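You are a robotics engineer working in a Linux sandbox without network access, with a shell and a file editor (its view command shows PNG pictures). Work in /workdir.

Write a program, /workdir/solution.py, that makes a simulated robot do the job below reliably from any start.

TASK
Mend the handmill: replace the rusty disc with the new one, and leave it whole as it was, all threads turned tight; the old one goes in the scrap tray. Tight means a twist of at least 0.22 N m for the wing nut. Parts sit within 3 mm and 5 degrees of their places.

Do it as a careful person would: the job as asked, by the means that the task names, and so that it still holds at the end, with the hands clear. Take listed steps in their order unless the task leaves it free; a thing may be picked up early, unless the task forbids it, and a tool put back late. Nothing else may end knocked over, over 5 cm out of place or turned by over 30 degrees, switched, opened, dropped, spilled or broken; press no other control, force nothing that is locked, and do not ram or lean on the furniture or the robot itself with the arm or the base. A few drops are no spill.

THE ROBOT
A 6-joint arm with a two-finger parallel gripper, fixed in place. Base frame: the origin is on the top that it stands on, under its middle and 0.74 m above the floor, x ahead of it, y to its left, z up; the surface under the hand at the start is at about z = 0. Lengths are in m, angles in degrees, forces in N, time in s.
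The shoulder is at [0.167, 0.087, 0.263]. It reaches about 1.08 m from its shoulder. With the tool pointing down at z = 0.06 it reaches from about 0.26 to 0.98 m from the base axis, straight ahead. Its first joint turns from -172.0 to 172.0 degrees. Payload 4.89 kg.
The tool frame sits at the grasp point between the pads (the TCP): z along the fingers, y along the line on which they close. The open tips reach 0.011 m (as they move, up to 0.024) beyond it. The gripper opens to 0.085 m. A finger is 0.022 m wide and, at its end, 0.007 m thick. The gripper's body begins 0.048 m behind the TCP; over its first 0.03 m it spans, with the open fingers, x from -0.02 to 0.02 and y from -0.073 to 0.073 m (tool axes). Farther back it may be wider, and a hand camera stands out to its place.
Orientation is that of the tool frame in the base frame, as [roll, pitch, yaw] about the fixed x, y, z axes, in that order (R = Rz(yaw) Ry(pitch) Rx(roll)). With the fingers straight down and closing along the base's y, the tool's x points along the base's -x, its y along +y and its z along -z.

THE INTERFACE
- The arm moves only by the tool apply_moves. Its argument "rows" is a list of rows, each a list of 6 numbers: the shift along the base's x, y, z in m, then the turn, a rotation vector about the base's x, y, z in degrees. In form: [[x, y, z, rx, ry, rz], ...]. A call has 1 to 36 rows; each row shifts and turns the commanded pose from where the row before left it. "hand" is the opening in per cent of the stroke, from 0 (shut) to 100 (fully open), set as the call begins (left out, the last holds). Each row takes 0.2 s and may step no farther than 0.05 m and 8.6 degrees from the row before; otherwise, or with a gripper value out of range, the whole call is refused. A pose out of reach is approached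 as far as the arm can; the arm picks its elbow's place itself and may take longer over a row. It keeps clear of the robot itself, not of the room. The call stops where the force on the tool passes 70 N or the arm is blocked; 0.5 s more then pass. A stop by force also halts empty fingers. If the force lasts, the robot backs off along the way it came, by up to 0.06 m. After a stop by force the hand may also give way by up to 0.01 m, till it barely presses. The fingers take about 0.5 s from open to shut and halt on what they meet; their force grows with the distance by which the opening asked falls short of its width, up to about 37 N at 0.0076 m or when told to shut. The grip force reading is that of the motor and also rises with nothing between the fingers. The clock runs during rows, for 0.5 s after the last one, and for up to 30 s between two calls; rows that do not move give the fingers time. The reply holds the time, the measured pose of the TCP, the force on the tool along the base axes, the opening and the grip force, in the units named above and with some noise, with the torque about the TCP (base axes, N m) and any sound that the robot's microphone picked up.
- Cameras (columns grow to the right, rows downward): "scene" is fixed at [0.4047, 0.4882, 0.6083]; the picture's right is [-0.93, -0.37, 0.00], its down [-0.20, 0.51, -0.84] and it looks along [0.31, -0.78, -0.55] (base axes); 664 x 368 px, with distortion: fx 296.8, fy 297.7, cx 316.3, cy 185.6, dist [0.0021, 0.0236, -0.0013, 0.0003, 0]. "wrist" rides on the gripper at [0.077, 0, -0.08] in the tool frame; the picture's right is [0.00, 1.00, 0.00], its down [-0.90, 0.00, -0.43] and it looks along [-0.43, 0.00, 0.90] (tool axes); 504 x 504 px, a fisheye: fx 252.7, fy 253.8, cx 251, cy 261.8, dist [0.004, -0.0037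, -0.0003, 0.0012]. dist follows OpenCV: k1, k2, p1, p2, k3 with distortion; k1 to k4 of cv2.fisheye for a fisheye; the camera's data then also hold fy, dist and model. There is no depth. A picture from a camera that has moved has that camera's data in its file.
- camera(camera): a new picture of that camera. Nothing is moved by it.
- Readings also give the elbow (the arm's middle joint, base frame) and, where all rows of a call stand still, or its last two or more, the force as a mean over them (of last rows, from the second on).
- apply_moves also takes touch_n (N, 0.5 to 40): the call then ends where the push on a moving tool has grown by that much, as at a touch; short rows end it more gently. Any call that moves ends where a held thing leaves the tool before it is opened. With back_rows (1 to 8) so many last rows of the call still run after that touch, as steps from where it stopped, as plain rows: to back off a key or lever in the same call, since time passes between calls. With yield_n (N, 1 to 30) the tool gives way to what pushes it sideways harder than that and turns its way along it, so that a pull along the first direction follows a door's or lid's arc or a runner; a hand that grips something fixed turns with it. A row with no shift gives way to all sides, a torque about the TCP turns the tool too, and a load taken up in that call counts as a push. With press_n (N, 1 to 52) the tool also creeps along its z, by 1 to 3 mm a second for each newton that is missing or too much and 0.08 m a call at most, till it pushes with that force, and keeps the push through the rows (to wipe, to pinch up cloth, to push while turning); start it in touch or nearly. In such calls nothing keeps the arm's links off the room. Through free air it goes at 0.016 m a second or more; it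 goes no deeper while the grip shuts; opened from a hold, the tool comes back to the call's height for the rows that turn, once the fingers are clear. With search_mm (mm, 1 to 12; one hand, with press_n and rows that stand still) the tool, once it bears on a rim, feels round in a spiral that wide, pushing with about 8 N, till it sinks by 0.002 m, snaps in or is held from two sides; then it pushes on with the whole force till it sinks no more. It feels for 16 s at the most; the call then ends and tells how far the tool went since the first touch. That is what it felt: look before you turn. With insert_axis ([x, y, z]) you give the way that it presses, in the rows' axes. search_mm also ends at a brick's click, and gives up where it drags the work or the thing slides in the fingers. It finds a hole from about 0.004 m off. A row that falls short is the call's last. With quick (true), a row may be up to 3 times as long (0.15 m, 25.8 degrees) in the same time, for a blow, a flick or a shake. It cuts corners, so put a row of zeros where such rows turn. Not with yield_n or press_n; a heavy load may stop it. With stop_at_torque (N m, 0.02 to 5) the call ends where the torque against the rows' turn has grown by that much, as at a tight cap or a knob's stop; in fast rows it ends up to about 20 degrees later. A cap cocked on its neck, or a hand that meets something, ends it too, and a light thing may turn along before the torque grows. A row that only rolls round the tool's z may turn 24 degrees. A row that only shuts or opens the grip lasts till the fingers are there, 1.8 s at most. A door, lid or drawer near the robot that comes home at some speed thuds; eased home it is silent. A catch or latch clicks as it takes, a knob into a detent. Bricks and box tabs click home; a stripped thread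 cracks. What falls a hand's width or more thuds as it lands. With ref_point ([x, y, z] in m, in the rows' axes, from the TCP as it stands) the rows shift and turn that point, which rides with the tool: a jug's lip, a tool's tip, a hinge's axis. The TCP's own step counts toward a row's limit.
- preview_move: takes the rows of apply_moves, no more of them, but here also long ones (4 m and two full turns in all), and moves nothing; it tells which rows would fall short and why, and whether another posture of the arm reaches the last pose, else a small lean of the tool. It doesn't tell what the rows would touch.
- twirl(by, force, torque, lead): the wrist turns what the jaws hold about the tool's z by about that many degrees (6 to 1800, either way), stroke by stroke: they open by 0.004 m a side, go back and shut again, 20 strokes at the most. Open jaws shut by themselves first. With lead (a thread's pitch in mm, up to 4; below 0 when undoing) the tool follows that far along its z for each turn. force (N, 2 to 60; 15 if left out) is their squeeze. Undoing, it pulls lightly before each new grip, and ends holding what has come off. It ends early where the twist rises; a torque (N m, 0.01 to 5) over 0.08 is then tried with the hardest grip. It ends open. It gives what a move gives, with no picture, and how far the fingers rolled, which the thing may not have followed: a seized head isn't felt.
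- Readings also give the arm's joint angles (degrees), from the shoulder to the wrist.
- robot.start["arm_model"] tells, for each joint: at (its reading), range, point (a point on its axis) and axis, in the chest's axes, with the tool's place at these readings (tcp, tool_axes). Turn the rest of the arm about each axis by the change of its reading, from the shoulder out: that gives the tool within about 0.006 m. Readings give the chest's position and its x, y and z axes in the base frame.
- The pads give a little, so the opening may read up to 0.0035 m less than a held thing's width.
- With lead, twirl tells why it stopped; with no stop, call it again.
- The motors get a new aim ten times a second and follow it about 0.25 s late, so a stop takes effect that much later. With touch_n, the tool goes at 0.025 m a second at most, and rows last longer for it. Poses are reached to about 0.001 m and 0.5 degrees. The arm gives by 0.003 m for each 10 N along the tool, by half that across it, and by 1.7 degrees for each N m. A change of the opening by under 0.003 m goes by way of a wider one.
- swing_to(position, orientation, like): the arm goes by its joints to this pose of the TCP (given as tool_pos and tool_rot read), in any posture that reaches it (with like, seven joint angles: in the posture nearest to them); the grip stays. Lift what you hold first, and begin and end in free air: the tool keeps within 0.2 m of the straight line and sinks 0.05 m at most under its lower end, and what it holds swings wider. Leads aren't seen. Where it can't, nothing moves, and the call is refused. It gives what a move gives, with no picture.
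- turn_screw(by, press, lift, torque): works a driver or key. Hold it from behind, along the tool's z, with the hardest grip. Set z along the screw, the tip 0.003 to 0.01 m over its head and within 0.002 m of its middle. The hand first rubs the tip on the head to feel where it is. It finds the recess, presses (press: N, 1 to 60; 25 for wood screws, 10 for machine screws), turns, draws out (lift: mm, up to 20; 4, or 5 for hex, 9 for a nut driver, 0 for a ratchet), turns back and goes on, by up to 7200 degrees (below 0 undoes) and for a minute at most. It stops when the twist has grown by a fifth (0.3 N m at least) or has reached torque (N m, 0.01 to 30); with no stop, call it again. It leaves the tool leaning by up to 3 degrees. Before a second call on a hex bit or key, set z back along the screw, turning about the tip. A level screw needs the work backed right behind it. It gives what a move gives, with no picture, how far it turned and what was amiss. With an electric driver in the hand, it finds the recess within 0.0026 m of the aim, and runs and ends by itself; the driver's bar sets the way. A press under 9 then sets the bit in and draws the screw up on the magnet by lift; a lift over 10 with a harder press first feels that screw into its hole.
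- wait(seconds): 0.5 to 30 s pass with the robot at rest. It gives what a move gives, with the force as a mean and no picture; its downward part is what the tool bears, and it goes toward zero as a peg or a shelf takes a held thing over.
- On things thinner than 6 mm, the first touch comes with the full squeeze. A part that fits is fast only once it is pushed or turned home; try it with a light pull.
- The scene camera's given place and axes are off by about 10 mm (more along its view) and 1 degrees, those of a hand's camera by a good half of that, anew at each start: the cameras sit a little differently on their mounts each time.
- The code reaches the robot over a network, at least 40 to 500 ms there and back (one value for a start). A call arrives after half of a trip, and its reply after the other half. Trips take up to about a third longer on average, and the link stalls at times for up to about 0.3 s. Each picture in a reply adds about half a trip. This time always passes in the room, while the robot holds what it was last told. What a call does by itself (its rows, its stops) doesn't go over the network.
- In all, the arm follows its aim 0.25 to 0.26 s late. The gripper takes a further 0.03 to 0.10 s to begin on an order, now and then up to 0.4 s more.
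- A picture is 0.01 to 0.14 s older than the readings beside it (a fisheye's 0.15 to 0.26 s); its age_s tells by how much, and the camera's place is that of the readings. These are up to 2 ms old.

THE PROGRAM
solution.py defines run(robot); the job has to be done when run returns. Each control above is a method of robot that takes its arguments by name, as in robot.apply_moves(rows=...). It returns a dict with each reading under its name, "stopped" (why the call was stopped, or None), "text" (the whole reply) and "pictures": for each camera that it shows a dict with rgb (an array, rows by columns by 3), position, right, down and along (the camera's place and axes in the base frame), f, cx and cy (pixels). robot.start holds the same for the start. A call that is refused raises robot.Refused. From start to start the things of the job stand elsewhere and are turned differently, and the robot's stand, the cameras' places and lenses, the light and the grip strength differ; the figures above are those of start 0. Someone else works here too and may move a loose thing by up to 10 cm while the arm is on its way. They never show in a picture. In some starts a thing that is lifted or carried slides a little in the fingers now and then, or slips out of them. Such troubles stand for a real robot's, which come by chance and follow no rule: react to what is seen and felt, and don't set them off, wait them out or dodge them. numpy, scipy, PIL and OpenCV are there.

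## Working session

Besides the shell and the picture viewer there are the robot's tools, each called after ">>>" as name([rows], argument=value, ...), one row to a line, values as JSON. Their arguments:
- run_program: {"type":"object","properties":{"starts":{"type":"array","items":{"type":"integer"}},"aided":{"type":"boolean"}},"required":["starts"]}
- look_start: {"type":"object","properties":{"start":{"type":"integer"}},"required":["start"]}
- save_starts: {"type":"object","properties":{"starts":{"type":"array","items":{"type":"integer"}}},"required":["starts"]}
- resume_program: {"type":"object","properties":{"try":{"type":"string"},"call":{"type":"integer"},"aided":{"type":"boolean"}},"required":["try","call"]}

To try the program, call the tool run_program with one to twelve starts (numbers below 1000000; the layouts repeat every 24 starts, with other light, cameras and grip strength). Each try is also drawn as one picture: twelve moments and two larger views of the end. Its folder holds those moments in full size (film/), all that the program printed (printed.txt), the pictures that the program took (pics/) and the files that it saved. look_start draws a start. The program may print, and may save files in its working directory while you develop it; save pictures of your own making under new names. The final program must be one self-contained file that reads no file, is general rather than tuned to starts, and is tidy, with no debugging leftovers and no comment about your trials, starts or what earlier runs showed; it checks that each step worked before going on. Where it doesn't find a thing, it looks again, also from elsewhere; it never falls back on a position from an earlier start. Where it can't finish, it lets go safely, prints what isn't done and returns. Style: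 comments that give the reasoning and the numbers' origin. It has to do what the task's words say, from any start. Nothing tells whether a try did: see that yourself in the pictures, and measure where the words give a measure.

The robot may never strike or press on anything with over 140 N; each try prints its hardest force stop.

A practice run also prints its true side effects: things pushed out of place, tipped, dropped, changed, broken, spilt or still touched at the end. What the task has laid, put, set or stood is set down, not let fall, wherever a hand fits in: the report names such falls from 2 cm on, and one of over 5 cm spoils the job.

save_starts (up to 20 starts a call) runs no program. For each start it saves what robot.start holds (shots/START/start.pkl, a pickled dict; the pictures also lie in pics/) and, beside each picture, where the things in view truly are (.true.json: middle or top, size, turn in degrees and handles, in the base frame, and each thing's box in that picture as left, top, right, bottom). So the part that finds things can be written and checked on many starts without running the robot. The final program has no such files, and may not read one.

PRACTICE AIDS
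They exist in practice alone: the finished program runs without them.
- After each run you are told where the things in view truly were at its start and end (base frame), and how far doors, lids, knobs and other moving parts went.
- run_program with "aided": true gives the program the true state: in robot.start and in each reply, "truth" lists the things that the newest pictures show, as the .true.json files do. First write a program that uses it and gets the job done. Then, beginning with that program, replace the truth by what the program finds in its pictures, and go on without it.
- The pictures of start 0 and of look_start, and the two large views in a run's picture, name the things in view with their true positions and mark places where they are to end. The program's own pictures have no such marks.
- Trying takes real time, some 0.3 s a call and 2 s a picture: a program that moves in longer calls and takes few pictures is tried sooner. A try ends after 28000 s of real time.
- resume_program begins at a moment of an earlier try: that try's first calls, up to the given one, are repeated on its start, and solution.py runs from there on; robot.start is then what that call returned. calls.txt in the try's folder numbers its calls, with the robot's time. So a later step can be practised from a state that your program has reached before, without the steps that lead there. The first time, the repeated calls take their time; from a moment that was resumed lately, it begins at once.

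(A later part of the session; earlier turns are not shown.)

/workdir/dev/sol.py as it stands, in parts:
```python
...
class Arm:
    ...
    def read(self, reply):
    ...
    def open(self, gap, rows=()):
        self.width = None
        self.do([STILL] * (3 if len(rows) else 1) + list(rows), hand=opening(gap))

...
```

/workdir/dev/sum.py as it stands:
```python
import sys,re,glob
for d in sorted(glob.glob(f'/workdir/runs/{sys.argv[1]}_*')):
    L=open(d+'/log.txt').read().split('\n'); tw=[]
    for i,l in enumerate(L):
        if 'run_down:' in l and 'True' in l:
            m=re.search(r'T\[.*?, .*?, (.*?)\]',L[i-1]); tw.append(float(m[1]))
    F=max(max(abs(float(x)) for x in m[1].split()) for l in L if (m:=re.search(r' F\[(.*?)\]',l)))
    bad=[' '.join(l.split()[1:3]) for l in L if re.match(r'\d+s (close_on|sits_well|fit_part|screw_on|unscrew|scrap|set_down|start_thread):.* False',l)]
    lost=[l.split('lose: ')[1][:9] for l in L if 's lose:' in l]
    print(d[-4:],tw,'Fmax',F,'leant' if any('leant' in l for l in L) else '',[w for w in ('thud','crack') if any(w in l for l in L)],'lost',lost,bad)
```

```bash
cd /workdir; python3 dev/sum.py 069 | cut -c1-400; for s in 13008 13010 13011; do echo "== $s"; awk '/DROPPED/{f=1} f' runs/069_start$s/log.txt | grep -v "^  #\|^    fit\|make_out\|free_place" | cut -c1-200 | head -40; done
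```

```text
3008 [] Fmax 15.8  ['thud'] lost ['rusty dis'] ['sits_well: yoke', 'close_on: rusty', 'close_on: rusty', 'close_on: rusty', 'close_on: rusty', 'close_on: rusty', 'close_on: rusty', 'close_on: rusty', 'close_on: rusty', 'close_on: rusty', 'close_on: rusty', 'close_on: rusty']
3009 [0.68, 0.52] Fmax 11.7 leant ['thud'] lost ['new disc ', 'new disc ', 'yoke [([0', 'wing nut ', 'wing nut '] ['close_on: wing', 'close_on: wing', 'set_down: wing', 'sits_well: wing']
3010 [] Fmax 10.7  ['thud'] lost ['wing nut ', 'wing nut '] ['close_on: wing', 'close_on: wing', 'close_on: wing', 'close_on: wing', 'close_on: wing', 'close_on: wing', 'close_on: wing', 'close_on: wing', 'close_on: wing', 'close_on: wing']
3011 [] Fmax 6.4 leant [] lost ['yoke [([0', 'rusty dis', 'rusty dis', 'yoke [([0'] ['close_on: yoke', 'close_on: yoke', 'close_on: yoke', 'close_on: yoke', 'close_on: yoke', 'close_on: yoke', 'close_on: yoke', 'close_on: yoke', 'close_on: yoke', 'close_on: yoke', 'close_on: yoke']
3012 [] Fmax 10.1  ['thud'] lost ['wing nut '] ['close_on: wing', 'close_on: wing', 'close_on: wing', 'close_on: wing', 'close_on: wing', 'close_on: wing']
3013 [0.53, 0.7] Fmax 16.3  ['thud'] lost ['yoke [([0'] ['sits_well: yoke']
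3014 [] Fmax 12.6  ['thud'] lost ['wing nut '] ['close_on: wing', 'close_on: wing']
3015 [] Fmax 10.9  [] lost ['wing nut '] ['unscrew: wing', 'unscrew: wing', 'unscrew: wing', 'unscrew: wing', 'unscrew: wing', 'unscrew: wing', 'unscrew: wing', 'unscrew: wing', 'unscrew: wing', 'unscrew: wing', 'unscrew: wing', 'unscrew: wing']
3016 [] Fmax 9.8  ['thud'] lost ['wing nut '] ['sits_well: wing', 'close_on: wing', 'close_on: wing', 'close_on: wing', 'close_on: wing', 'close_on: wing', 'close_on: wing', 'close_on: wing', 'close_on: wing', 'close_on: wing', 'close_on: wing', 'close_on: wing']
3017 [] Fmax 8.6  ['thud'] lost ['wing nut ', 'new disc '] ['close_on: wing', 'sits_well: wing', 'sits_well: wing', 'sits_well: yoke']
3018 [0.65, 0.67] Fmax 11.0  ['thud'] lost ['wing nut ', 'wing nut ', 'yoke [([0'] ['sits_well: wing']
3019 [] Fmax 6.8  ['thud'] lost ['wing nut ', 'wing nut '] ['close_on: wing', 'sits_well: wing', 'unscrew: wing', 'unscrew: wing', 'unscrew: wing', 'unscrew: wing', 'unscrew: wing', 'unscrew: wing', 'unscrew: wing', 'unscrew: wing', 'unscrew: wing', 'unscrew: wing', 'unscrew: wing', 'unscrew: wing']
== 13008
DROPPED yoke in take row 1/10 at [352.3 -68.7 170.4]
348s take: yoke True
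348s sits_well: yoke False held <3.3 0.3 91.3 y89.9 t179.6> share 0.62 held:err [-0.8  0.6  1. ] yaw 0.1 truetilt 0
358s set_down: yoke True
358s park: yoke True
358s move: yoke 
363s locate_mill: <352.1 -70.4 0.0 y-172.9 t0.0> err [-0.8  1.2  0. ] 0.1
368s close_on: rusty disc True
370s take: rusty disc True
DROPPED rusty disc in scrap.locate_tray.look_at.travel row 11/22 at [ 402.6 -125.6  249.6]
378s locate_tray RAISED Slipped 
378s scrap RAISED Slipped 
379s lose: rusty disc [([0.476, -0.114, 0.014], 15.0, 176)]
389s locate: rusty disc <467.9 -117.8 76.0 y180.0 t0.0> err [-8.1 -3.8 75. ] yaw -15.0 truetilt 176
399s close_on: rusty disc False
399s take: rusty disc False
403s locate: rusty disc <467.9 -115.7 71.0 y180.0 t0.0> err [-8.1 -1.7 70. ] yaw -15.0 truetilt 176
412s close_on: rusty disc False
412s take: rusty disc False
416s locate: rusty disc <468.9 -113.7 66.0 y180.0 t0.0> err [-7.1  0.3 65. ] yaw -15.0 truetilt 176
426s close_on: rusty disc False
426s take: rusty disc False
429s locate: rusty disc <470.0 -113.7 61.0 y180.0 t0.0> err [-6.   0.3 60. ] yaw -15.0 truetilt 176
439s close_on: rusty disc False
439s take: rusty disc False
443s locate: rusty disc <471.0 -113.7 56.0 y180.0 t0.0> err [-5.   0.3 55. ] yaw -15.0 truetilt 176
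459s close_on: rusty disc False
459s take: rusty disc False
462s locate: rusty disc <474.0 -113.7 51.0 y180.0 t0.0> err [-2.   0.3 50. ] yaw -15.0 truetilt 176
472s close_on: rusty disc False
472s take: rusty disc False
476s locate: rusty disc <475.0 -114.7 46.0 y180.0 t0.0> err [-1.  -0.7 45. ] yaw -15.0 truetilt 176
486s close_on: rusty disc False
486s take: rusty disc False
490s locate: rusty disc <476.0 -114.7 20.0 y180.0 t0.0> err [-0.  -0.7 19. ] yaw -15.0 truetilt 176
502s close_on: rusty disc False
502s take: rusty disc False
506s locate: rusty disc <476.0 -115.7 20.0 y180.0 t0.0> err [-0.  -1.7 19. ] yaw -15.0 truetilt 176
517s close_on: rusty disc False
517s take: rusty disc False
== 13010
DROPPED wing nut in park.set_down.travel row 11/32 at [240.8 535.3 249.5]
172s set_down RAISED Slipped 
172s park RAISED Slipped 
173s lose: wing nut [([0.45, 0.484, 0.007], -125.0, 113), ([0.216, 0.532, 0.14], 45.0, 0)]
243s locate: wing nut <440.0 491.1 11.4 y-125.4 t111.5> err [-0.9  0.7 -0. ] yaw -0.4 truetilt 113
253s close_on: wing nut True
254s take: wing nut False
254s sits_well: wing nut True held <16.9 0.0 11.4 y-90.0 t68.5> share 0.33 held:err [ 0.1 -0.2 -0.4] yaw 1.7 truetilt 110
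DROPPED wing nut in park.set_down.travel row 27/36 at [416.3 466.1 250.7]
266s set_down RAISED Slipped 
266s park RAISED Slipped 
267s lose: wing nut [([0.419, 0.618, 0.007], -172.0, 113), ([0.216, 0.532, 0.14], 45.0, 0)]
378s locate: wing nut <418.9 606.8 10.1 y4.9 t102.7> err [-1.1  0.5  0.5] yaw -3.1 truetilt 113
389s close_on: wing nut False
389s take: wing nut False
393s locate: wing nut <421.3 606.5 10.3 y9.4 t109.6> err [ 0.2 -0.4 -0.8] yaw 1.4 truetilt 113
400s close_on: wing nut False
400s take: wing nut False
405s locate: wing nut <418.9 606.4 10.1 y3.9 t106.0> err [-0.9 -0.1 -0.2] yaw -4.1 truetilt 113
412s close_on: wing nut False
412s take: wing nut False
417s locate: wing nut <420.6 606.2 11.9 y7.4 t114.7> err [ 0.  -1.  -0.1] yaw -0.6 truetilt 113
424s close_on: wing nut False
424s take: wing nut False
429s locate: wing nut <418.1 606.4 10.4 y2.2 t99.7> err [-1.4  0.2  1.4] yaw -5.8 truetilt 113
436s close_on: wing nut False
436s take: wing nut False
441s locate: wing nut <420.3 606.3 10.5 y7.4 t113.0> err [-0.2 -0.7 -1.2] yaw -0.6 truetilt 113
449s close_on: wing nut False
449s take: wing nut False
452s locate: wing nut <420.0 606.2 10.9 y6.8 t110.7> err [-0.3 -0.6 -0.3] yaw -1.2 truetilt 113
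460s close_on: wing nut False
460s take: wing nut False
464s locate: wing nut <420.6 606.3 12.1 y7.9 t115.6> err [-0.  -1.  -0.1] yaw -0.1 truetilt 113
472s close_on: wing nut False
472s take: wing nut False
475s locate: wing nut <419.1 606.5 10.1 y4.0 t104.6> err [-0.7  0.1  0.1] yaw -4.0 truetilt 113
482s close_on: wing nut False
482s take: wing nut False
487s locate: wing nut <420.4 606.4 11.1 y7.6 t114.1> err [-0.1 -0.7 -0.8] yaw -0.4 truetilt 113
== 13011
DROPPED yoke in take row 4/10 at [ 266.  -310.8  191.3]
334s take RAISED Slipped 
335s lose: yoke [([0.266, -0.312, 0.117], -92.0, 0)]
339s locate: yoke <266.0 -311.1 77.3 y-92.3 t0.0> err [-0.   0.9 -0.7] yaw -0.3 truetilt 0
353s close_on: yoke True
356s take: yoke True
356s sits_well: yoke True held <1.1 -0.0 85.3 y-90.0 t180.0> share 0.67 held:err [-0.2  0.2 -0.8] yaw 0.0 truetilt 0
367s set_down: yoke True
367s park: yoke True
367s move: yoke 
373s locate_mill: <265.1 -311.3 0.0 y-92.4 t0.0> err [-0.4  0.3 -0. ] -0.4
379s close_on: rusty disc True
DROPPED rusty disc in take row 4/4 at [ 265.8 -311.7  150.1]
387s take RAISED Slipped 
388s lose: rusty disc [([0.264, -0.312, 0.099], -93.0, 0)]
392s locate: rusty disc <264.7 -310.8 88.0 y180.0 t0.0> err [0.7 1.2 2. ] yaw 3.0 truetilt 0
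399s close_on: rusty disc True
400s take: rusty disc True
DROPPED rusty disc in scrap.locate_tray.look_at.travel row 2/18 at [ 264.  -310.7  186.5]
407s locate_tray RAISED Slipped 
407s scrap RAISED Slipped 
408s lose: rusty disc [([0.265, -0.311, 0.099], -90.0, 0)]
412s locate: rusty disc <264.8 -310.7 88.0 y180.0 t0.0> err [-0.2  0.3  2. ] yaw 0.0 truetilt 0
419s close_on: rusty disc True
421s take: rusty disc True
425s locate_tray:  
433s set_down: rusty disc True
436s locate_tray:  
439s locate: rusty disc <217.6 -595.9 5.0 y180.0 t0.0> err [-0.4  0.1  1. ] yaw 0.0 truetilt 0
439s scrap: rusty disc True
439s move: rusty disc 
445s locate_mill: <264.7 -311.5 0.0 y-92.4 t0.0> err [-0.8  0.1 -0. ] -0.4
451s locate: new disc <402.8 -49.7 9.7 y10.2 t0.0> err [-0.2  0.3 -0.3] yaw 0.2 truetilt 0
458s close_on: new disc True
460s take: new disc True
466s sits_well: new disc True held <0.1 -0.0 35.0 y-135.0 t180.0> share 0.88 held:err [ 0.2 -0.3 -0.8] yaw -0.2 truetilt 0
470s sink:  0.011994451728683131
475s sink:  -0.000705548271316872
482s excess: new disc 0.00034309887057409894
482s fit_part: new disc True
```

```bash
cd /workdir; python3 - <<'E'
import glob,re,collections
rows=[]
for d in sorted(glob.glob('runs/*/log.txt')):
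    L=open(d).read().split('\n')
    if any('DROPPED' in l or 'ON PURPOSE' in l for l in L): continue
    for i,l in enumerate(L):
        if 's lose:' in l:
            j=i
            while not L[j].startswith('  #'): j-=1
            k=j
            while not (L[k].startswith('  #') and ('left the tool' in L[k] or 'let_go' not in L[k] and '.open' not in L[k] and 'lose' not in L[k])): k-=1
            m=re.search(r'-> \[(.*?)\]',L[k])
            rows.append((d[5:-8],L[k].split()[2][-32:],m[1] if m else '',l.split('lose: ')[1][:110]))
print(len(rows))
for r in rows: print(*r)
E
```

```text
20
022_start10 take  366.6 -283.1  218.8 yoke 
022_start14 take 449.5 -30.6 167.3 yoke 
023_start1 park.set_down.travel 442.6 339.  110.6 yoke 
023_start1 take 427.2 348.7 124.7 yoke 
023_start1 scrap.locate_tray.look_at.travel 436.9 -69.8 180.6 rusty disc 
023_start1 fit_part.travel 491.8 149.9 247.6 yoke 
023_start23 take  358.3 -255.7  150.2 rusty disc 
024_start102 take 229.8 417.8  66.4 wing nut 
024_start107 take  72.  412.4  74.1 new disc 
024_start12 take  480.2 -134.8  235.3 yoke 
034_start122 park.set_down.travel 241.8 296.7 207.1 wing nut [([0.484, 0.608, 0.012], 122.0, 0), ([0.237, 0.294, 0.012], 100.0, 0)]
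035_start1009 park.set_down.travel  400.1 -315.5  154.3 yoke [([0.351, -0.317, 0.013], -102.0, 88)]
035_start1009 take  398.1 -313.6  156.3 yoke [([0.397, -0.314, 0.039], -100.0, 0)]
035_start1017 scrap.locate_tray.look_at.travel  490.7 -102.8  250.3 rusty disc [([0.442, -0.08, 0.099], -11.0, 0)]
036_start1023 take 638.8 222.5 154.4 yoke [([0.634, 0.221, 0.049], -80.0, 0)]
036_start1028 take  474.4 -411.2  135.6 yoke [([0.476, -0.411, 0.039], 178.0, 0)]
047_start4014 screw_on.start_thread.travel 446.2 352.9 250.9 wing nut [([0.483, 0.305, 0.012], 98.0, 180), ([0.432, 0.555, 0.012], -60.0, 0)]
047_start5023 take  428.3 -388.8  156.5 yoke [([0.429, -0.39, 0.039], -80.0, 0)]
066_start12024 take 353.5 -70.9 150.  rusty disc [([0.352, -0.07, 0.099], -174.0, 0)]
068_start12024 park.set_down.travel 561.6  56.6 125.6 wing nut [([0.578, 0.03, 0.017], -4.0, 113)]
```

```bash
cd /workdir; show(){ echo "== $1"; grep -n "DROPPED\|lose:" runs/069_start$1/log.txt | cut -c1-170; n=$(grep -n "close_on: .* False\|unscrew: .* False" runs/069_start$1/log.txt | sed -n "$2p" | cut -d: -f1); sed -n "$((n-$3)),$((n+$4))p" runs/069_start$1/log.txt | grep -v "look_at" | cut -c1-270; }; show 13010 1 10 0; show 13011 1 9 0; show 13011 4 9 0; show 13012 1 10 0; show 13014 1 10 0;  show 13016 1 10 0; tail -20 runs/069_start13014/log.txt | cut -c1-250
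```

```text
== 13010
77:DROPPED wing nut in park.set_down.travel row 11/32 at [240.8 535.3 249.5]
81:173s lose: wing nut [([0.45, 0.484, 0.007], -125.0, 113), ([0.216, 0.532, 0.14], 45.0, 0)]
181:DROPPED wing nut in park.set_down.travel row 27/36 at [416.3 466.1 250.7]
185:267s lose: wing nut [([0.419, 0.618, 0.007], -172.0, 113), ([0.216, 0.532, 0.14], 45.0, 0)]
378s make_out: <418.9 606.8 10.1 y4.9 t102.7> 0.56
378s make_out: <416.4 606.8 9.8 y178.4 t96.4> 0.50
378s make_out: <419.6 616.3 25.6 y35.4 t180.0> 0.18
378s make_out: <416.7 606.7 10.0 y-0.4 t97.1> 0.49
378s locate: wing nut <418.9 606.8 10.1 y4.9 t102.7> err [-1.1  0.5  0.5] yaw -3.1 truetilt 113
  #269 384s take.close_on.travel n20 dz-77.4 rz-74 hand=70.6 -> [416.  623.5  52.7] j134.7 F[1.2 0.4 0.2] T[-0.01, -0.02, 0.01] g60.0/0 
  #270 385s take.close_on.feel_down n7 dz-30.0 rz0 touch=5 -> [417.2 623.5  47. ] j134.5 F[-0.2  0.   0.6] T[0.01, 0.03, 0.01] g60.0/0 stopped in row 4: TOUCH
  #271 386s take.close_on n1 dz2.0 rz0  -> [417.3 623.5  48.2] j134.6 F[ 0.8 -0.3  0.3] T[-0.01, 0.02, -0.03] g60.0/0 
  #272 387s take.close_on.let_go.open n1 dz0.0 rz0 hand=68.2 -> [417.2 624.3  48.3] j134.6 F[-0.2 -0.1  0.1] T[0.0, 0.04, 0.01] g58.2/0 
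  #273 389s take.close_on.let_go n3 dz45.0 rz0  -> [416.4 624.4  93.4] j134.7 F[ 0.2 -0.3 -0.4] T[0.01, -0.01, -0.02] g58.2/0 
389s close_on: wing nut False
== 13011
149:DROPPED yoke in take row 4/10 at [ 266.  -310.8  191.3]
152:335s lose: yoke [([0.266, -0.312, 0.117], -92.0, 0)]
190:DROPPED rusty disc in take row 4/4 at [ 265.8 -311.7  150.1]
193:388s lose: rusty disc [([0.264, -0.312, 0.099], -93.0, 0)]
209:DROPPED rusty disc in scrap.locate_tray.look_at.travel row 2/18 at [ 264.  -310.7  186.5]
213:408s lose: rusty disc [([0.265, -0.311, 0.099], -90.0, 0)]
291:DROPPED yoke in take row 10/10 at [ 536.7 -164.7  157.1]
294:512s lose: yoke [([0.579, -0.116, 0.013], -44.0, 88)]
523s make_out: <576.0 -125.0 -0.2 y136.2 t0.0> 0.14
523s make_out: <611.3 -81.7 9.5 y136.3 t87.0> 0.43
523s make_out: <658.6 -132.1 9.7 y133.0 t81.2> 0.27
523s make_out: <552.7 -143.8 13.8 y136.5 t93.3> 0.69
523s make_out: <535.0 -164.8 1.8 y-36.4 t0.0> 0.02
523s locate: yoke <552.7 -143.8 13.8 y-43.5 t93.3> err [ 0.5  0.5 -1.4] yaw 0.5 truetilt 88
  #338 535s take.close_on.travel n36 dz-21.1 rz-218 hand=30.6 -> [578.4 -94.3 157.5] j120.6 F[-0.2  0.2  0.7] T[0.0, -0.02, -0.01] g25.6/0 the wrist leant on something, up to 120 N hardest press of base, trunk or arm so far: 118 N stops so far: 1 stopped in row 36: the 
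  #339 539s take.close_on.travel n5 dz80.0 rz0 touch=15 -> [577.3 -94.4 237.7] j120.6 F[-0.4  1.   0.6] T[0.02, 0.01, -0.01] g25.6/0 hardest press of base, trunk or arm so far: 118 N stops so far: 1
539s close_on: yoke False
== 13011
149:DROPPED yoke in take row 4/10 at [ 266.  -310.8  191.3]
152:335s lose: yoke [([0.266, -0.312, 0.117], -92.0, 0)]
190:DROPPED rusty disc in take row 4/4 at [ 265.8 -311.7  150.1]
193:388s lose: rusty disc [([0.264, -0.312, 0.099], -93.0, 0)]
209:DROPPED rusty disc in scrap.locate_tray.look_at.travel row 2/18 at [ 264.  -310.7  186.5]
213:408s lose: rusty disc [([0.265, -0.311, 0.099], -90.0, 0)]
291:DROPPED yoke in take row 10/10 at [ 536.7 -164.7  157.1]
294:512s lose: yoke [([0.579, -0.116, 0.013], -44.0, 88)]
603s make_out: <576.6 -120.0 -1.1 y133.0 t0.0> 0.17
603s make_out: <611.0 -82.0 10.7 y136.2 t87.0> 0.42
603s make_out: <729.8 -170.1 9.2 y89.6 t96.7> 0.31
603s make_out: <651.4 -123.3 9.6 y138.7 t79.7> 0.27
603s make_out: <552.1 -143.5 11.6 y136.2 t87.0> 0.64
603s make_out: <552.1 -143.5 11.6 y-43.8 t87.0> 0.64
603s locate: yoke <552.1 -143.5 11.6 y-43.8 t87.0> err [0.  0.6 0.7] yaw 0.2 truetilt 88
  #386 610s take.close_on.travel n16 dz-85.3 rz-41 hand=30.6 -> [573.4 -86.8 133.6] j-66.8 F[-0.5  0.   0.3] T[0.01, 0.01, 0.01] g25.6/0 the wrist leant on something, up to 86 N hardest press of base, trunk or arm so far: 118 N stops so far: 4 stopped in row 10: the arm
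  #387 614s take.close_on.travel n5 dz80.0 rz0 touch=15 -> [572.6 -87.6 214.7] j-66.9 F[-0.4  0.4 -0.1] T[0.02, -0.01, 0.0] g25.6/0 hardest press of base, trunk or arm so far: 118 N stops so far: 4
614s close_on: yoke False
== 13012
72:DROPPED wing nut in unscrew row 4/5 at [352.5  47.9 181. ]
75:198s lose: wing nut [([0.398, 0.076, 0.028], -97.0, 90), ([0.445, -0.041, 0.14], -43.0, 0)]
234s make_out: <506.0 71.4 30.9 y133.1 t180.0> 0.38
234s make_out: <407.8 77.4 16.3 y91.8 t90.0> 0.45
234s locate: wing nut <407.1 76.8 14.7 y-90.5 t90.0> err [ -2.9   0.9 -13.3] yaw 6.5 truetilt 90
  #120 preview take.close_on.best.route n11 would fall short: row 8, 9, 10, 11 (row 8: the arm would meet the robot's body; short by 0.01 m and 3.0 degree
  #121 preview take.close_on.best.route n11 would fall short: row 8, 9, 10, 11 (row 8: the arm would meet the robot's body; short by 0.012 m and 3.0 degre
  #124 244s take.close_on.travel n21 dz-6.4 rz-116 hand=70.6 -> [388.1  75.9 194.1] j-10.2 F[-0.1  0.7 -0.8] T[0.01, 0.02, 0.03] g60.7/0 
  #125 249s take.close_on.feel_down n33 dz-162.2 rz0 touch=5 -> [389.9  77.3 111.2] j-9.9 F[-0.4  0.   0.8] T[-0.05, 0.0, 0.03] g60.7/1 stopped in row 19: TOUCH
  #126 250s take.close_on n1 dz2.0 rz0  -> [389.7  77.2 112.6] j-9.9 F[-0.1 -0.2 -0.5] T[-0.01, 0.0, -0.02] g60.7/0 
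  #127 251s take.close_on.let_go.open n1 dz0.0 rz0 hand=68.2 -> [389.9  77.2 112.6] j-9.9 F[ 0.3  0.2 -0.1] T[0.0, 0.02, 0.01] g58.7/0 
  #128 253s take.close_on.let_go n3 dz45.0 rz0  -> [388.4  77.4 157.2] j-10.0 F[ 0.9 -0.5  0.8] T[0.01, 0.0, -0.04] g58.7/0 
253s close_on: wing nut False
== 13014
152:DROPPED wing nut in unscrew row 4/5 at [270.1 126.3 181.7]
155:379s lose: wing nut [([0.336, 0.563, 0.022], -60.0, 0), ([0.278, 0.028, 0.012], -94.0, 0)]
  #213 preview take.close_on.best.route n19 would fall short: row 16, 17, 18, 19 (row 16: the arm would meet the robot's body; short by 0.032 m and 5.0 de
  #214 preview take.close_on.best.route n11 would fall short: row 9, 10, 11 (row 9: the arm would meet the robot's body; short by 0.041 m and 0.0 degrees;
  #215 preview take.close_on.best.route n11 would fall short: row 9, 10, 11 (row 9: the arm would meet the robot's body; short by 0.041 m and 0.0 degrees;
  #218 431s take.close_on.travel n36 dz40.3 rz-264 hand=70.6 -> [428.4 171.1 238.6] j157.6 F[-0.3 -0.5  0.4] T[0.03, -0.03, 0.0] g60.7/0 
  #219 434s take.close_on.travel n7 dz-47.1 rz-33 hand=70.6 -> [286.   30.5 193.6] j162.5 F[-0.9 -0.5  0.6] T[0.04, -0.01, 0.03] g60.7/0 
  #220 441s take.close_on.feel_down n33 dz-163.3 rz0 touch=5 -> [284.3  29.4  41. ] j162.0 F[ 0.6 -0.8  1.4] T[0.01, -0.03, -0.01] g60.7/0 stopped in row 33: TOUCH
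  #221 442s take.close_on n1 dz2.0 rz0  -> [284.3  29.2  43. ] j162.1 F[-0.2 -0.4  0.5] T[0.03, 0.0, -0.01] g60.7/0 
  #222 444s take.close_on.grip n3 dz0.0 rz0 hand=35.3 -> [284.2  29.2  43. ] j162.1 F[0.  0.1 1. ] T[0.01, -0.01, 0.02] g30.4/0 
  #223 445s take.close_on.let_go.open n1 dz0.0 rz0 hand=68.2 -> [284.2  29.2  43. ] j162.1 F[0.1 0.  0.1] T[0.02, 0.01, 0.02] g58.5/0 
  #224 446s take.close_on.let_go n3 dz45.0 rz0  -> [285.7  30.5  89. ] j162.4 F[-0.3 -0.3  0.5] T[0.0, 0.02, 0.0] g58.5/0 
446s close_on: wing nut False
== 13016
71:DROPPED wing nut in unscrew row 1/5 at [ 415.8 -243.2  168.9]
137:DROPPED wing nut in unscrew row 5/5 at [ 318.2 -167.8  185.4]
140:316s lose: wing nut [([0.635, -0.215, 0.022], -140.0, 0), ([0.198, -0.248, 0.012], -34.0, 0)]
342s make_out: <200.7 -247.9 2.8 y146.7 t0.0> 0.91
348s make_out: <198.8 -249.8 4.4 y146.3 t0.0> 0.91
348s locate: wing nut <198.8 -249.8 4.4 y146.3 t0.0> err [ 0.8 -1.8  4.4] yaw 0.3 truetilt 0
  #188 353s take.close_on.travel n14 dz-6.0 rz-66 hand=38.8 -> [ 197.5 -249.8  194. ] j-54.9 F[ 0.1  0.5 -0.9] T[-0.03, 0.0, 0.0] g33.6/0 
  #189 360s take.close_on.feel_down n34 dz-165.1 rz0 touch=5 -> [ 199.7 -250.2   43.4] j-54.5 F[ 0.1  0.6 -0.6] T[-0.03, 0.05, 0.0] g33.6/0 stopped in row 33: TOUCH
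  #190 361s take.close_on n1 dz2.0 rz0  -> [ 200.5 -250.3   45. ] j-54.2 F[0. 1. 0.] T[-0.01, 0.0, 0.02] g33.6/0 
  #191 362s take.close_on.let_go.open n1 dz0.0 rz0 hand=68.2 -> [ 200.5 -250.3   44.9] j-54.2 F[-0.2  0.2  0. ] T[0.02, -0.02, -0.01] g58.2/0 
  #192 363s take.close_on.let_go n3 dz45.0 rz0  -> [ 201.7 -250.3   90. ] j-54.0 F[-0.2 -0.4 -0.2] T[-0.02, 0.02, 0.0] g58.2/0 
363s close_on: wing nut False
  #264 preview take.close_on.best.route n12 would fall short: row 9, 10, 11, 12 (row 9: the arm would meet the robot's body; short by 0.036 m and 6.0 degr
  #265 preview take.close_on.best.route n12 would fall short: row 9, 10, 11, 12 (row 9: the arm would meet the robot's body; short by 0.032 m and 6.0 degr
  #266 preview take.close_on.best.route n8 would fall short: row 6, 7, 8 (row 6: the arm would meet the robot's body; short by 0.048 m and 0.0 degrees; a
  #267 preview take.close_on.best.route n8 would fall short: row 6, 7, 8 (row 6: the arm would meet the robot's body; short by 0.048 m and 0.0 degrees; a
  #268 preview take.close_on.best.route n8 would fall short: row 5, 6, 7, 8 (row 5: the arm would meet the robot's body; short by 0.028 m and 5.0 degrees
  #269 preview take.close_on.best.route n8 would fall short: row 5, 6, 7, 8 (row 5: the arm would meet the robot's body; short by 0.028 m and 5.0 degrees
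  #270 preview take.close_on.best.route n15 would fall short: row 12, 13, 14, 15 (row 12: the arm would meet the robot's body; short by 0.029 m and 5.0 de
  #271 preview take.close_on.best.route n15 would fall short: row 12, 13, 14, 15 (row 12: the arm would meet the robot's body; short by 0.03 m and 5.0 deg
  #272 preview take.close_on.best.route n8 would fall short: row 7, 8 (row 7: the arm would meet the robot's body; short by 0.075 m and 0.0 degrees; no c
  #273 preview take.close_on.best.route n8 would fall short: row 7, 8 (row 7: the arm would meet the robot's body; short by 0.073 m and 0.0 degrees; no c
  #274 preview take.close_on.best.route n15 would fall short: row 13, 14, 15 (row 13: the arm would meet the robot's body; short by 0.048 m and 0.0 degree
  #275 preview take.close_on.best.route n15 would fall short: row 13, 14, 15 (row 13: the arm would meet the robot's body; short by 0.046 m and 0.0 degree
  #276 preview take.close_on.best.route n15 would fall short: row 14, 15 (row 14: the arm would meet the robot's body; short by 0.074 m and 0.0 degrees; n
  #277 preview take.close_on.best.route n15 would fall short: row 14, 15 (row 14: the arm would meet the robot's body; short by 0.073 m and 0.0 degrees; n
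505s close_on RAISED Stuck a place is out of reach
505s take RAISED Stuck a place is out of reach
505s move RAISED Stuck a place is out of reach
  #278 514s withdraw.open n1 dz0.0 rz0 hand=87.3 -> [420.3 177.4 201.2] j-105.9 F[-0.1 -0.1  0. ] T[-0.01, -0.01, 0.0] g74.4/0 
  #279 516s withdraw n3 dz98.6 rz5  -> [459.2 216.4 302.1] j-105.7 F[ 0.8 -0.5 -0.5] T[0.02, 0.0, -0.01] g74.4/0 
516s withdraw:  
```

View /workdir/runs/069_start13011/film.png

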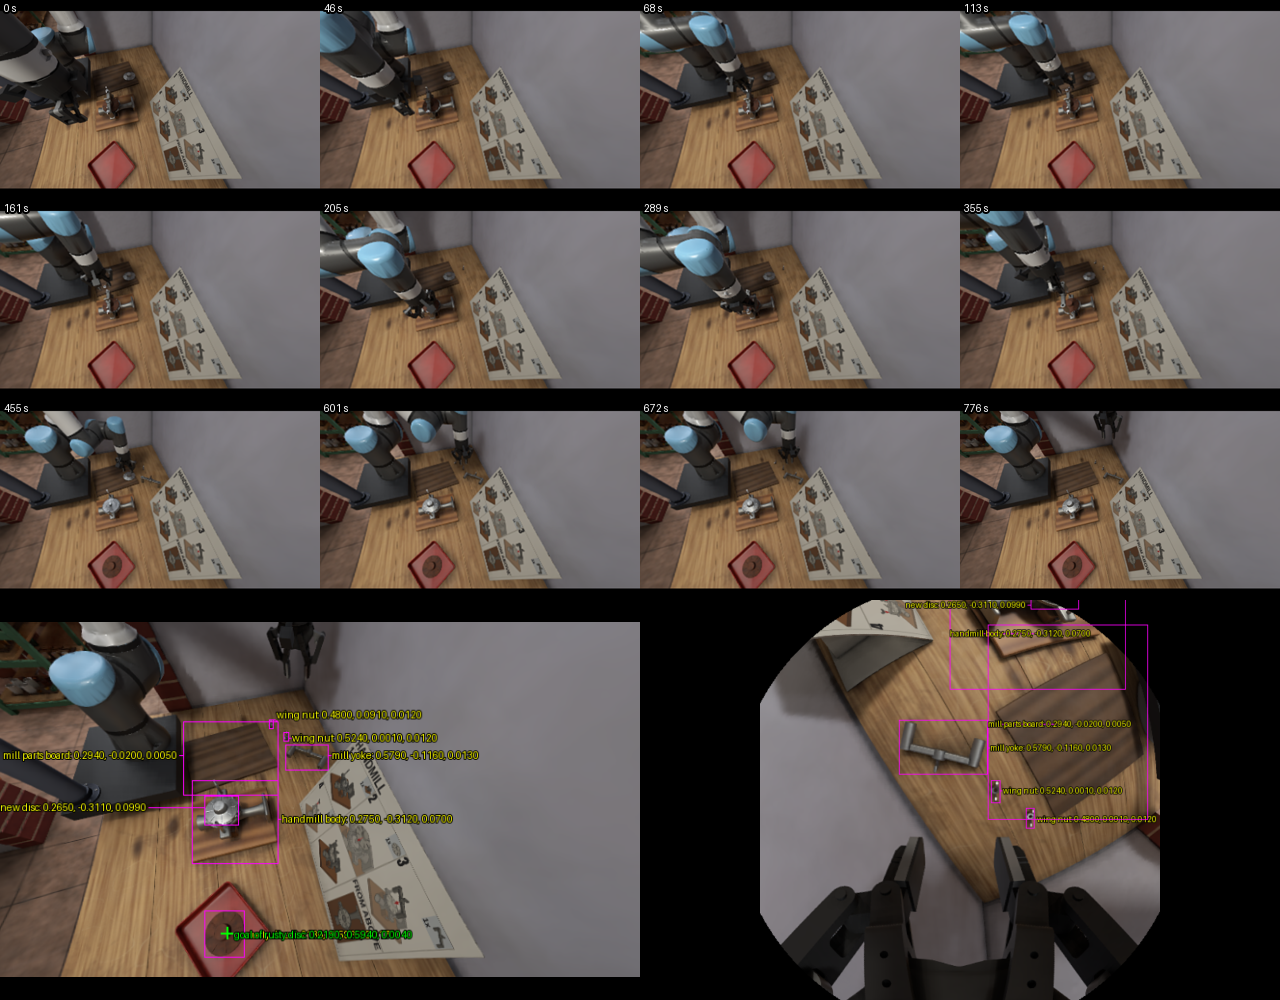

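```bash
cd /workdir; grep -n "leant" runs/069_start13011/log.txt runs/069_start13009/log.txt | cut -c1-330; grep -n "force stop\|70 N\|passed" runs/069_start13016/log.txt | cut -c1-300 | head; cat dev/L.py | head -40; cat dev/mont.py; ls runs/069_start13011
```

```text
runs/069_start13011/log.txt:307:  #338 535s take.close_on.travel n36 dz-21.1 rz-218 hand=30.6 -> [578.4 -94.3 157.5] j120.6 F[-0.2  0.2  0.7] T[0.0, -0.02, -0.01] g25.6/0 the wrist leant on something, up to 120 N hardest press of base, trunk or arm so far: 118 N stops so far: 1 stopped in row 36: the arm was blocked (hand on som
runs/069_start13011/log.txt:326:  #354 564s take.close_on.travel n36 dz-5.0 rz198 hand=30.6 -> [566.1 -87.3 195.3] j-56.6 F[-0.3  0.8 -0.6] T[0.01, -0.03, -0.01] g25.6/0 the wrist leant on something, up to 144 N hardest press of base, trunk or arm so far: 118 N stops so far: 2 stopped in row 34: the arm was blocked (hand on some
runs/069_start13011/log.txt:343:  #370 587s take.close_on.travel n16 dz-85.4 rz-40 hand=30.6 -> [573.9 -86.2 134.8] j-66.8 F[0.  0.1 0.1] T[0.04, -0.04, 0.01] g25.6/0 the wrist leant on something, up to 76 N hardest press of base, trunk or arm so far: 118 N stops so far: 3 stopped in row 10: the arm was blocked (hand on somethin
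runs/069_start13011/log.txt:360:  #386 610s take.close_on.travel n16 dz-85.3 rz-41 hand=30.6 -> [573.4 -86.8 133.6] j-66.8 F[-0.5  0.   0.3] T[0.01, 0.01, 0.01] g25.6/0 the wrist leant on something, up to 86 N hardest press of base, trunk or arm so far: 118 N stops so far: 4 stopped in row 10: the arm was blocked (hand on someth
runs/069_start13011/log.txt:377:  #402 633s take.close_on.travel n16 dz-85.4 rz-40 hand=30.6 -> [573.7 -85.3 132.8] j-66.9 F[0.4 0.4 0.8] T[-0.01, 0.0, 0.0] g25.6/0 the wrist leant on something, up to 72 N hardest press of base, trunk or arm so far: 118 N stops so far: 5 stopped in row 10: the arm was blocked (hand on something 
runs/069_start13011/log.txt:394:  #418 656s take.close_on.travel n16 dz-88.6 rz-40 hand=30.6 -> [573.7 -87.4 134.9] j-67.3 F[-0.1  0.5 -0.2] T[-0.01, 0.01, -0.01] g25.6/0 the wrist leant on something, up to 60 N hardest press of base, trunk or arm so far: 118 N stops so far: 6 stopped in row 10: the arm was blocked (hand on some
runs/069_start13011/log.txt:411:  #434 679s take.close_on.travel n16 dz-88.8 rz-40 hand=30.6 -> [574.1 -85.  134.1] j-67.2 F[-0.3 -0.3 -0.6] T[-0.03, 0.02, 0.0] g25.6/0 the wrist leant on something, up to 60 N hardest press of base, trunk or arm so far: 118 N stops so far: 7 stopped in row 10: the arm was blocked (hand on someth
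runs/069_start13011/log.txt:427:  #450 701s take.close_on.travel n16 dz-89.3 rz-40 hand=30.6 -> [573.3 -85.6 133.2] j-66.8 F[ 0.7 -0.4  0.4] T[-0.03, 0.02, -0.02] g25.6/0 the wrist leant on something, up to 66 N hardest press of base, trunk or arm so far: 118 N stops so far: 8 stopped in row 10: the arm was blocked (hand on some
runs/069_start13011/log.txt:444:  #466 723s take.close_on.travel n16 dz-89.6 rz-40 hand=30.6 -> [574.4 -85.2 134.9] j-67.1 F[ 0.6 -0.4 -0.1] T[0.01, 0.03, 0.01] g25.6/0 the wrist leant on something, up to 92 N hardest press of base, trunk or arm so far: 118 N stops so far: 9 stopped in row 10: the arm was blocked (hand on someth
runs/069_start13011/log.txt:461:  #482 746s take.close_on.travel n16 dz-90.3 rz-40 hand=30.6 -> [574.1 -85.5 133.6] j-67.1 F[0.2 0.  0.1] T[-0.01, -0.02, 0.01] g25.6/0 the wrist leant on something, up to 80 N hardest press of base, trunk or arm so far: 118 N stops so far: 10 stopped in row 10: the arm was blocked (hand on someth
runs/069_start13011/log.txt:478:  #498 770s take.close_on.travel n16 dz-89.6 rz-40 hand=30.6 -> [574.3 -86.1 134.5] j-67.0 F[-0.4  0.1  0.1] T[-0.02, 0.0, 0.02] g25.6/0 the wrist leant on something, up to 60 N hardest press of base, trunk or arm so far: 118 N stops so far: 11 stopped in row 10: the arm was blocked (hand on somet
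runs/069_start13009/log.txt:491:  #534 776s park.set_down.travel n36 dz33.2 rz145  -> [443.1 172.8 148.1] j-12.1 F[ 0.1 -0.3 -0.5] T[0.03, 0.02, 0.04] g41.7/40 the wrist leant on something, up to 168 N hardest press of base, trunk or arm so far: 135 N stops so far: 1 stopped in row 35: the arm was blocked (hand on something outs
212:  #228 410s take.close_on.feel_down n34 dz-169.2 rz0 touch=5 -> [ 200.3 -248.3   43.4] j-54.4 F[ 0.9 -0.3 -0.1] T[-0.03, 0.0, -0.03] g33.1/0 stops so far: 1, the hardest at 70 N stopped in row 32: the force on the tool passed its limit at 70 N (the readings are from after the stop); the commande
213:  #229 411s take.close_on n1 dz2.0 rz0  -> [ 199.3 -247.6   45.9] j-54.7 F[ 0.4 -0.6 -0.6] T[0.0, 0.03, -0.03] g33.1/0 stops so far: 1, the hardest at 70 N
214:  #230 412s take.close_on.let_go.open n1 dz0.0 rz0 hand=68.2 -> [ 199.4 -248.1   45.6] j-54.6 F[-0.1 -0.1  0.1] T[0.0, -0.05, -0.02] g58.3/0 stops so far: 1, the hardest at 70 N
215:  #231 413s take.close_on.let_go n3 dz45.0 rz0  -> [ 200.6 -249.2   90.3] j-54.4 F[ 0.9 -0.1  0.2] T[-0.08, -0.02, -0.02] g58.3/0 stops so far: 1, the hardest at 70 N
218:  #233 416s locate.look_at.travel n6 dz111.0 rz5  -> [ 233.2 -312.7  199.9] j-54.1 F[ 0.1  0.5 -0.9] T[0.01, -0.01, -0.02] g58.3/0 stops so far: 1, the hardest at 70 N
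219:  #236 417s locate.look_at.travel n3 dz0.4 rz1  -> [ 280.1 -254.   201.6] j-44.5 F[-1.2 -0.9 -0.4] T[0.0, -0.01, -0.02] g58.3/0 stops so far: 1, the hardest at 70 N
222:  #240 420s take.close_on.travel n4 dz-6.4 rz-6 hand=38.8 -> [ 199.6 -250.   194.8] j-55.3 F[-0.9  0.  -1. ] T[-0.02, 0.01, 0.02] g33.1/0 stops so far: 1, the hardest at 70 N
223:  #241 427s take.close_on.feel_down n35 dz-170.6 rz0 touch=5 -> [ 200.5 -248.2   43.5] j-55.1 F[ 0.3 -0.3  0.1] T[-0.03, 0.02, -0.01] g33.1/0 stops so far: 1, the hardest at 70 N stopped in row 33: TOUCH
224:  #242 428s take.close_on n1 dz2.0 rz0  -> [ 200.7 -249.3   45.9] j-55.0 F[-0.5 -1.  -0.7] T[-0.02, 0.0, 0.0] g33.1/0 stops so far: 1, the hardest at 70 N
225:  #243 429s take.close_on.let_go.open n1 dz0.0 rz0 hand=68.2 -> [ 200.7 -249.2   45.8] j-55.0 F[-0.4  0.  -0.1] T[0.0, 0.05, 0.0] g58.2/0 stops so far: 1, the hardest at 70 N
import sys,pickle,json,time,os,glob; sys.path.insert(0,'/workdir/dev')
exec(''.join(open(f'/workdir/dev/{f}.py').read() for f in ('p1','p2','p3','p4','ov')))
from mont import *
np.set_printoptions(suppress=True,precision=1,linewidth=200)
def load(run):
    P=pickle.load(open(f'/workdir/runs/{run}/pics.pkl','rb'))
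    for p in P: p['rgb']=cv2.imdecode(p['rgb'],1)
    return P
def V(p,fix=None):
    v=View(p,p['fix'] if fix is None else fix); v.tool=Pose(*p['tool']); v.hand=[(fingers(p['gap']),v.tool)]; return v
def tru(p,name): return [t for t in p['truth'] if name in t['name'] and 'centre' in t]
def tpose(t):
    h={'wing nut':.012,'mill yoke':.039,'handmill body':0.07}.get(t['name'],.013)
    return level(t['centre'],t['yaw'])*Pose((0,-0.0095*(h==0.07),-h))
R=lambda p:f'<{(p.t*1000)} y{p.yaw:.1f} t{p.tilt:.1f}>'
import pickle,numpy as np,cv2,sys
def mont(ims, cols, out='/tmp/a.png'):
    while len(ims)%cols: ims.append(np.zeros_like(ims[0]))
    cv2.imwrite(out,np.vstack([np.hstack(ims[i:i+cols]) for i in range(0,len(ims),cols)])[:,:,::-1])
def cr(p,x,y,w,s=400):
    im = p['rgb'] if isinstance(p,dict) else p
    M=np.array([[s/(2*w),0,s/2-x*s/(2*w)],[0,s/(2*w),s/2-y*s/(2*w)]])
    return cv2.warpAffine(im,M,(s,s),flags=cv2.INTER_CUBIC)
calls.txt
film
film.png
log.txt
maps.pkl
pics
pics.pkl
printed.txt
solution.py
```

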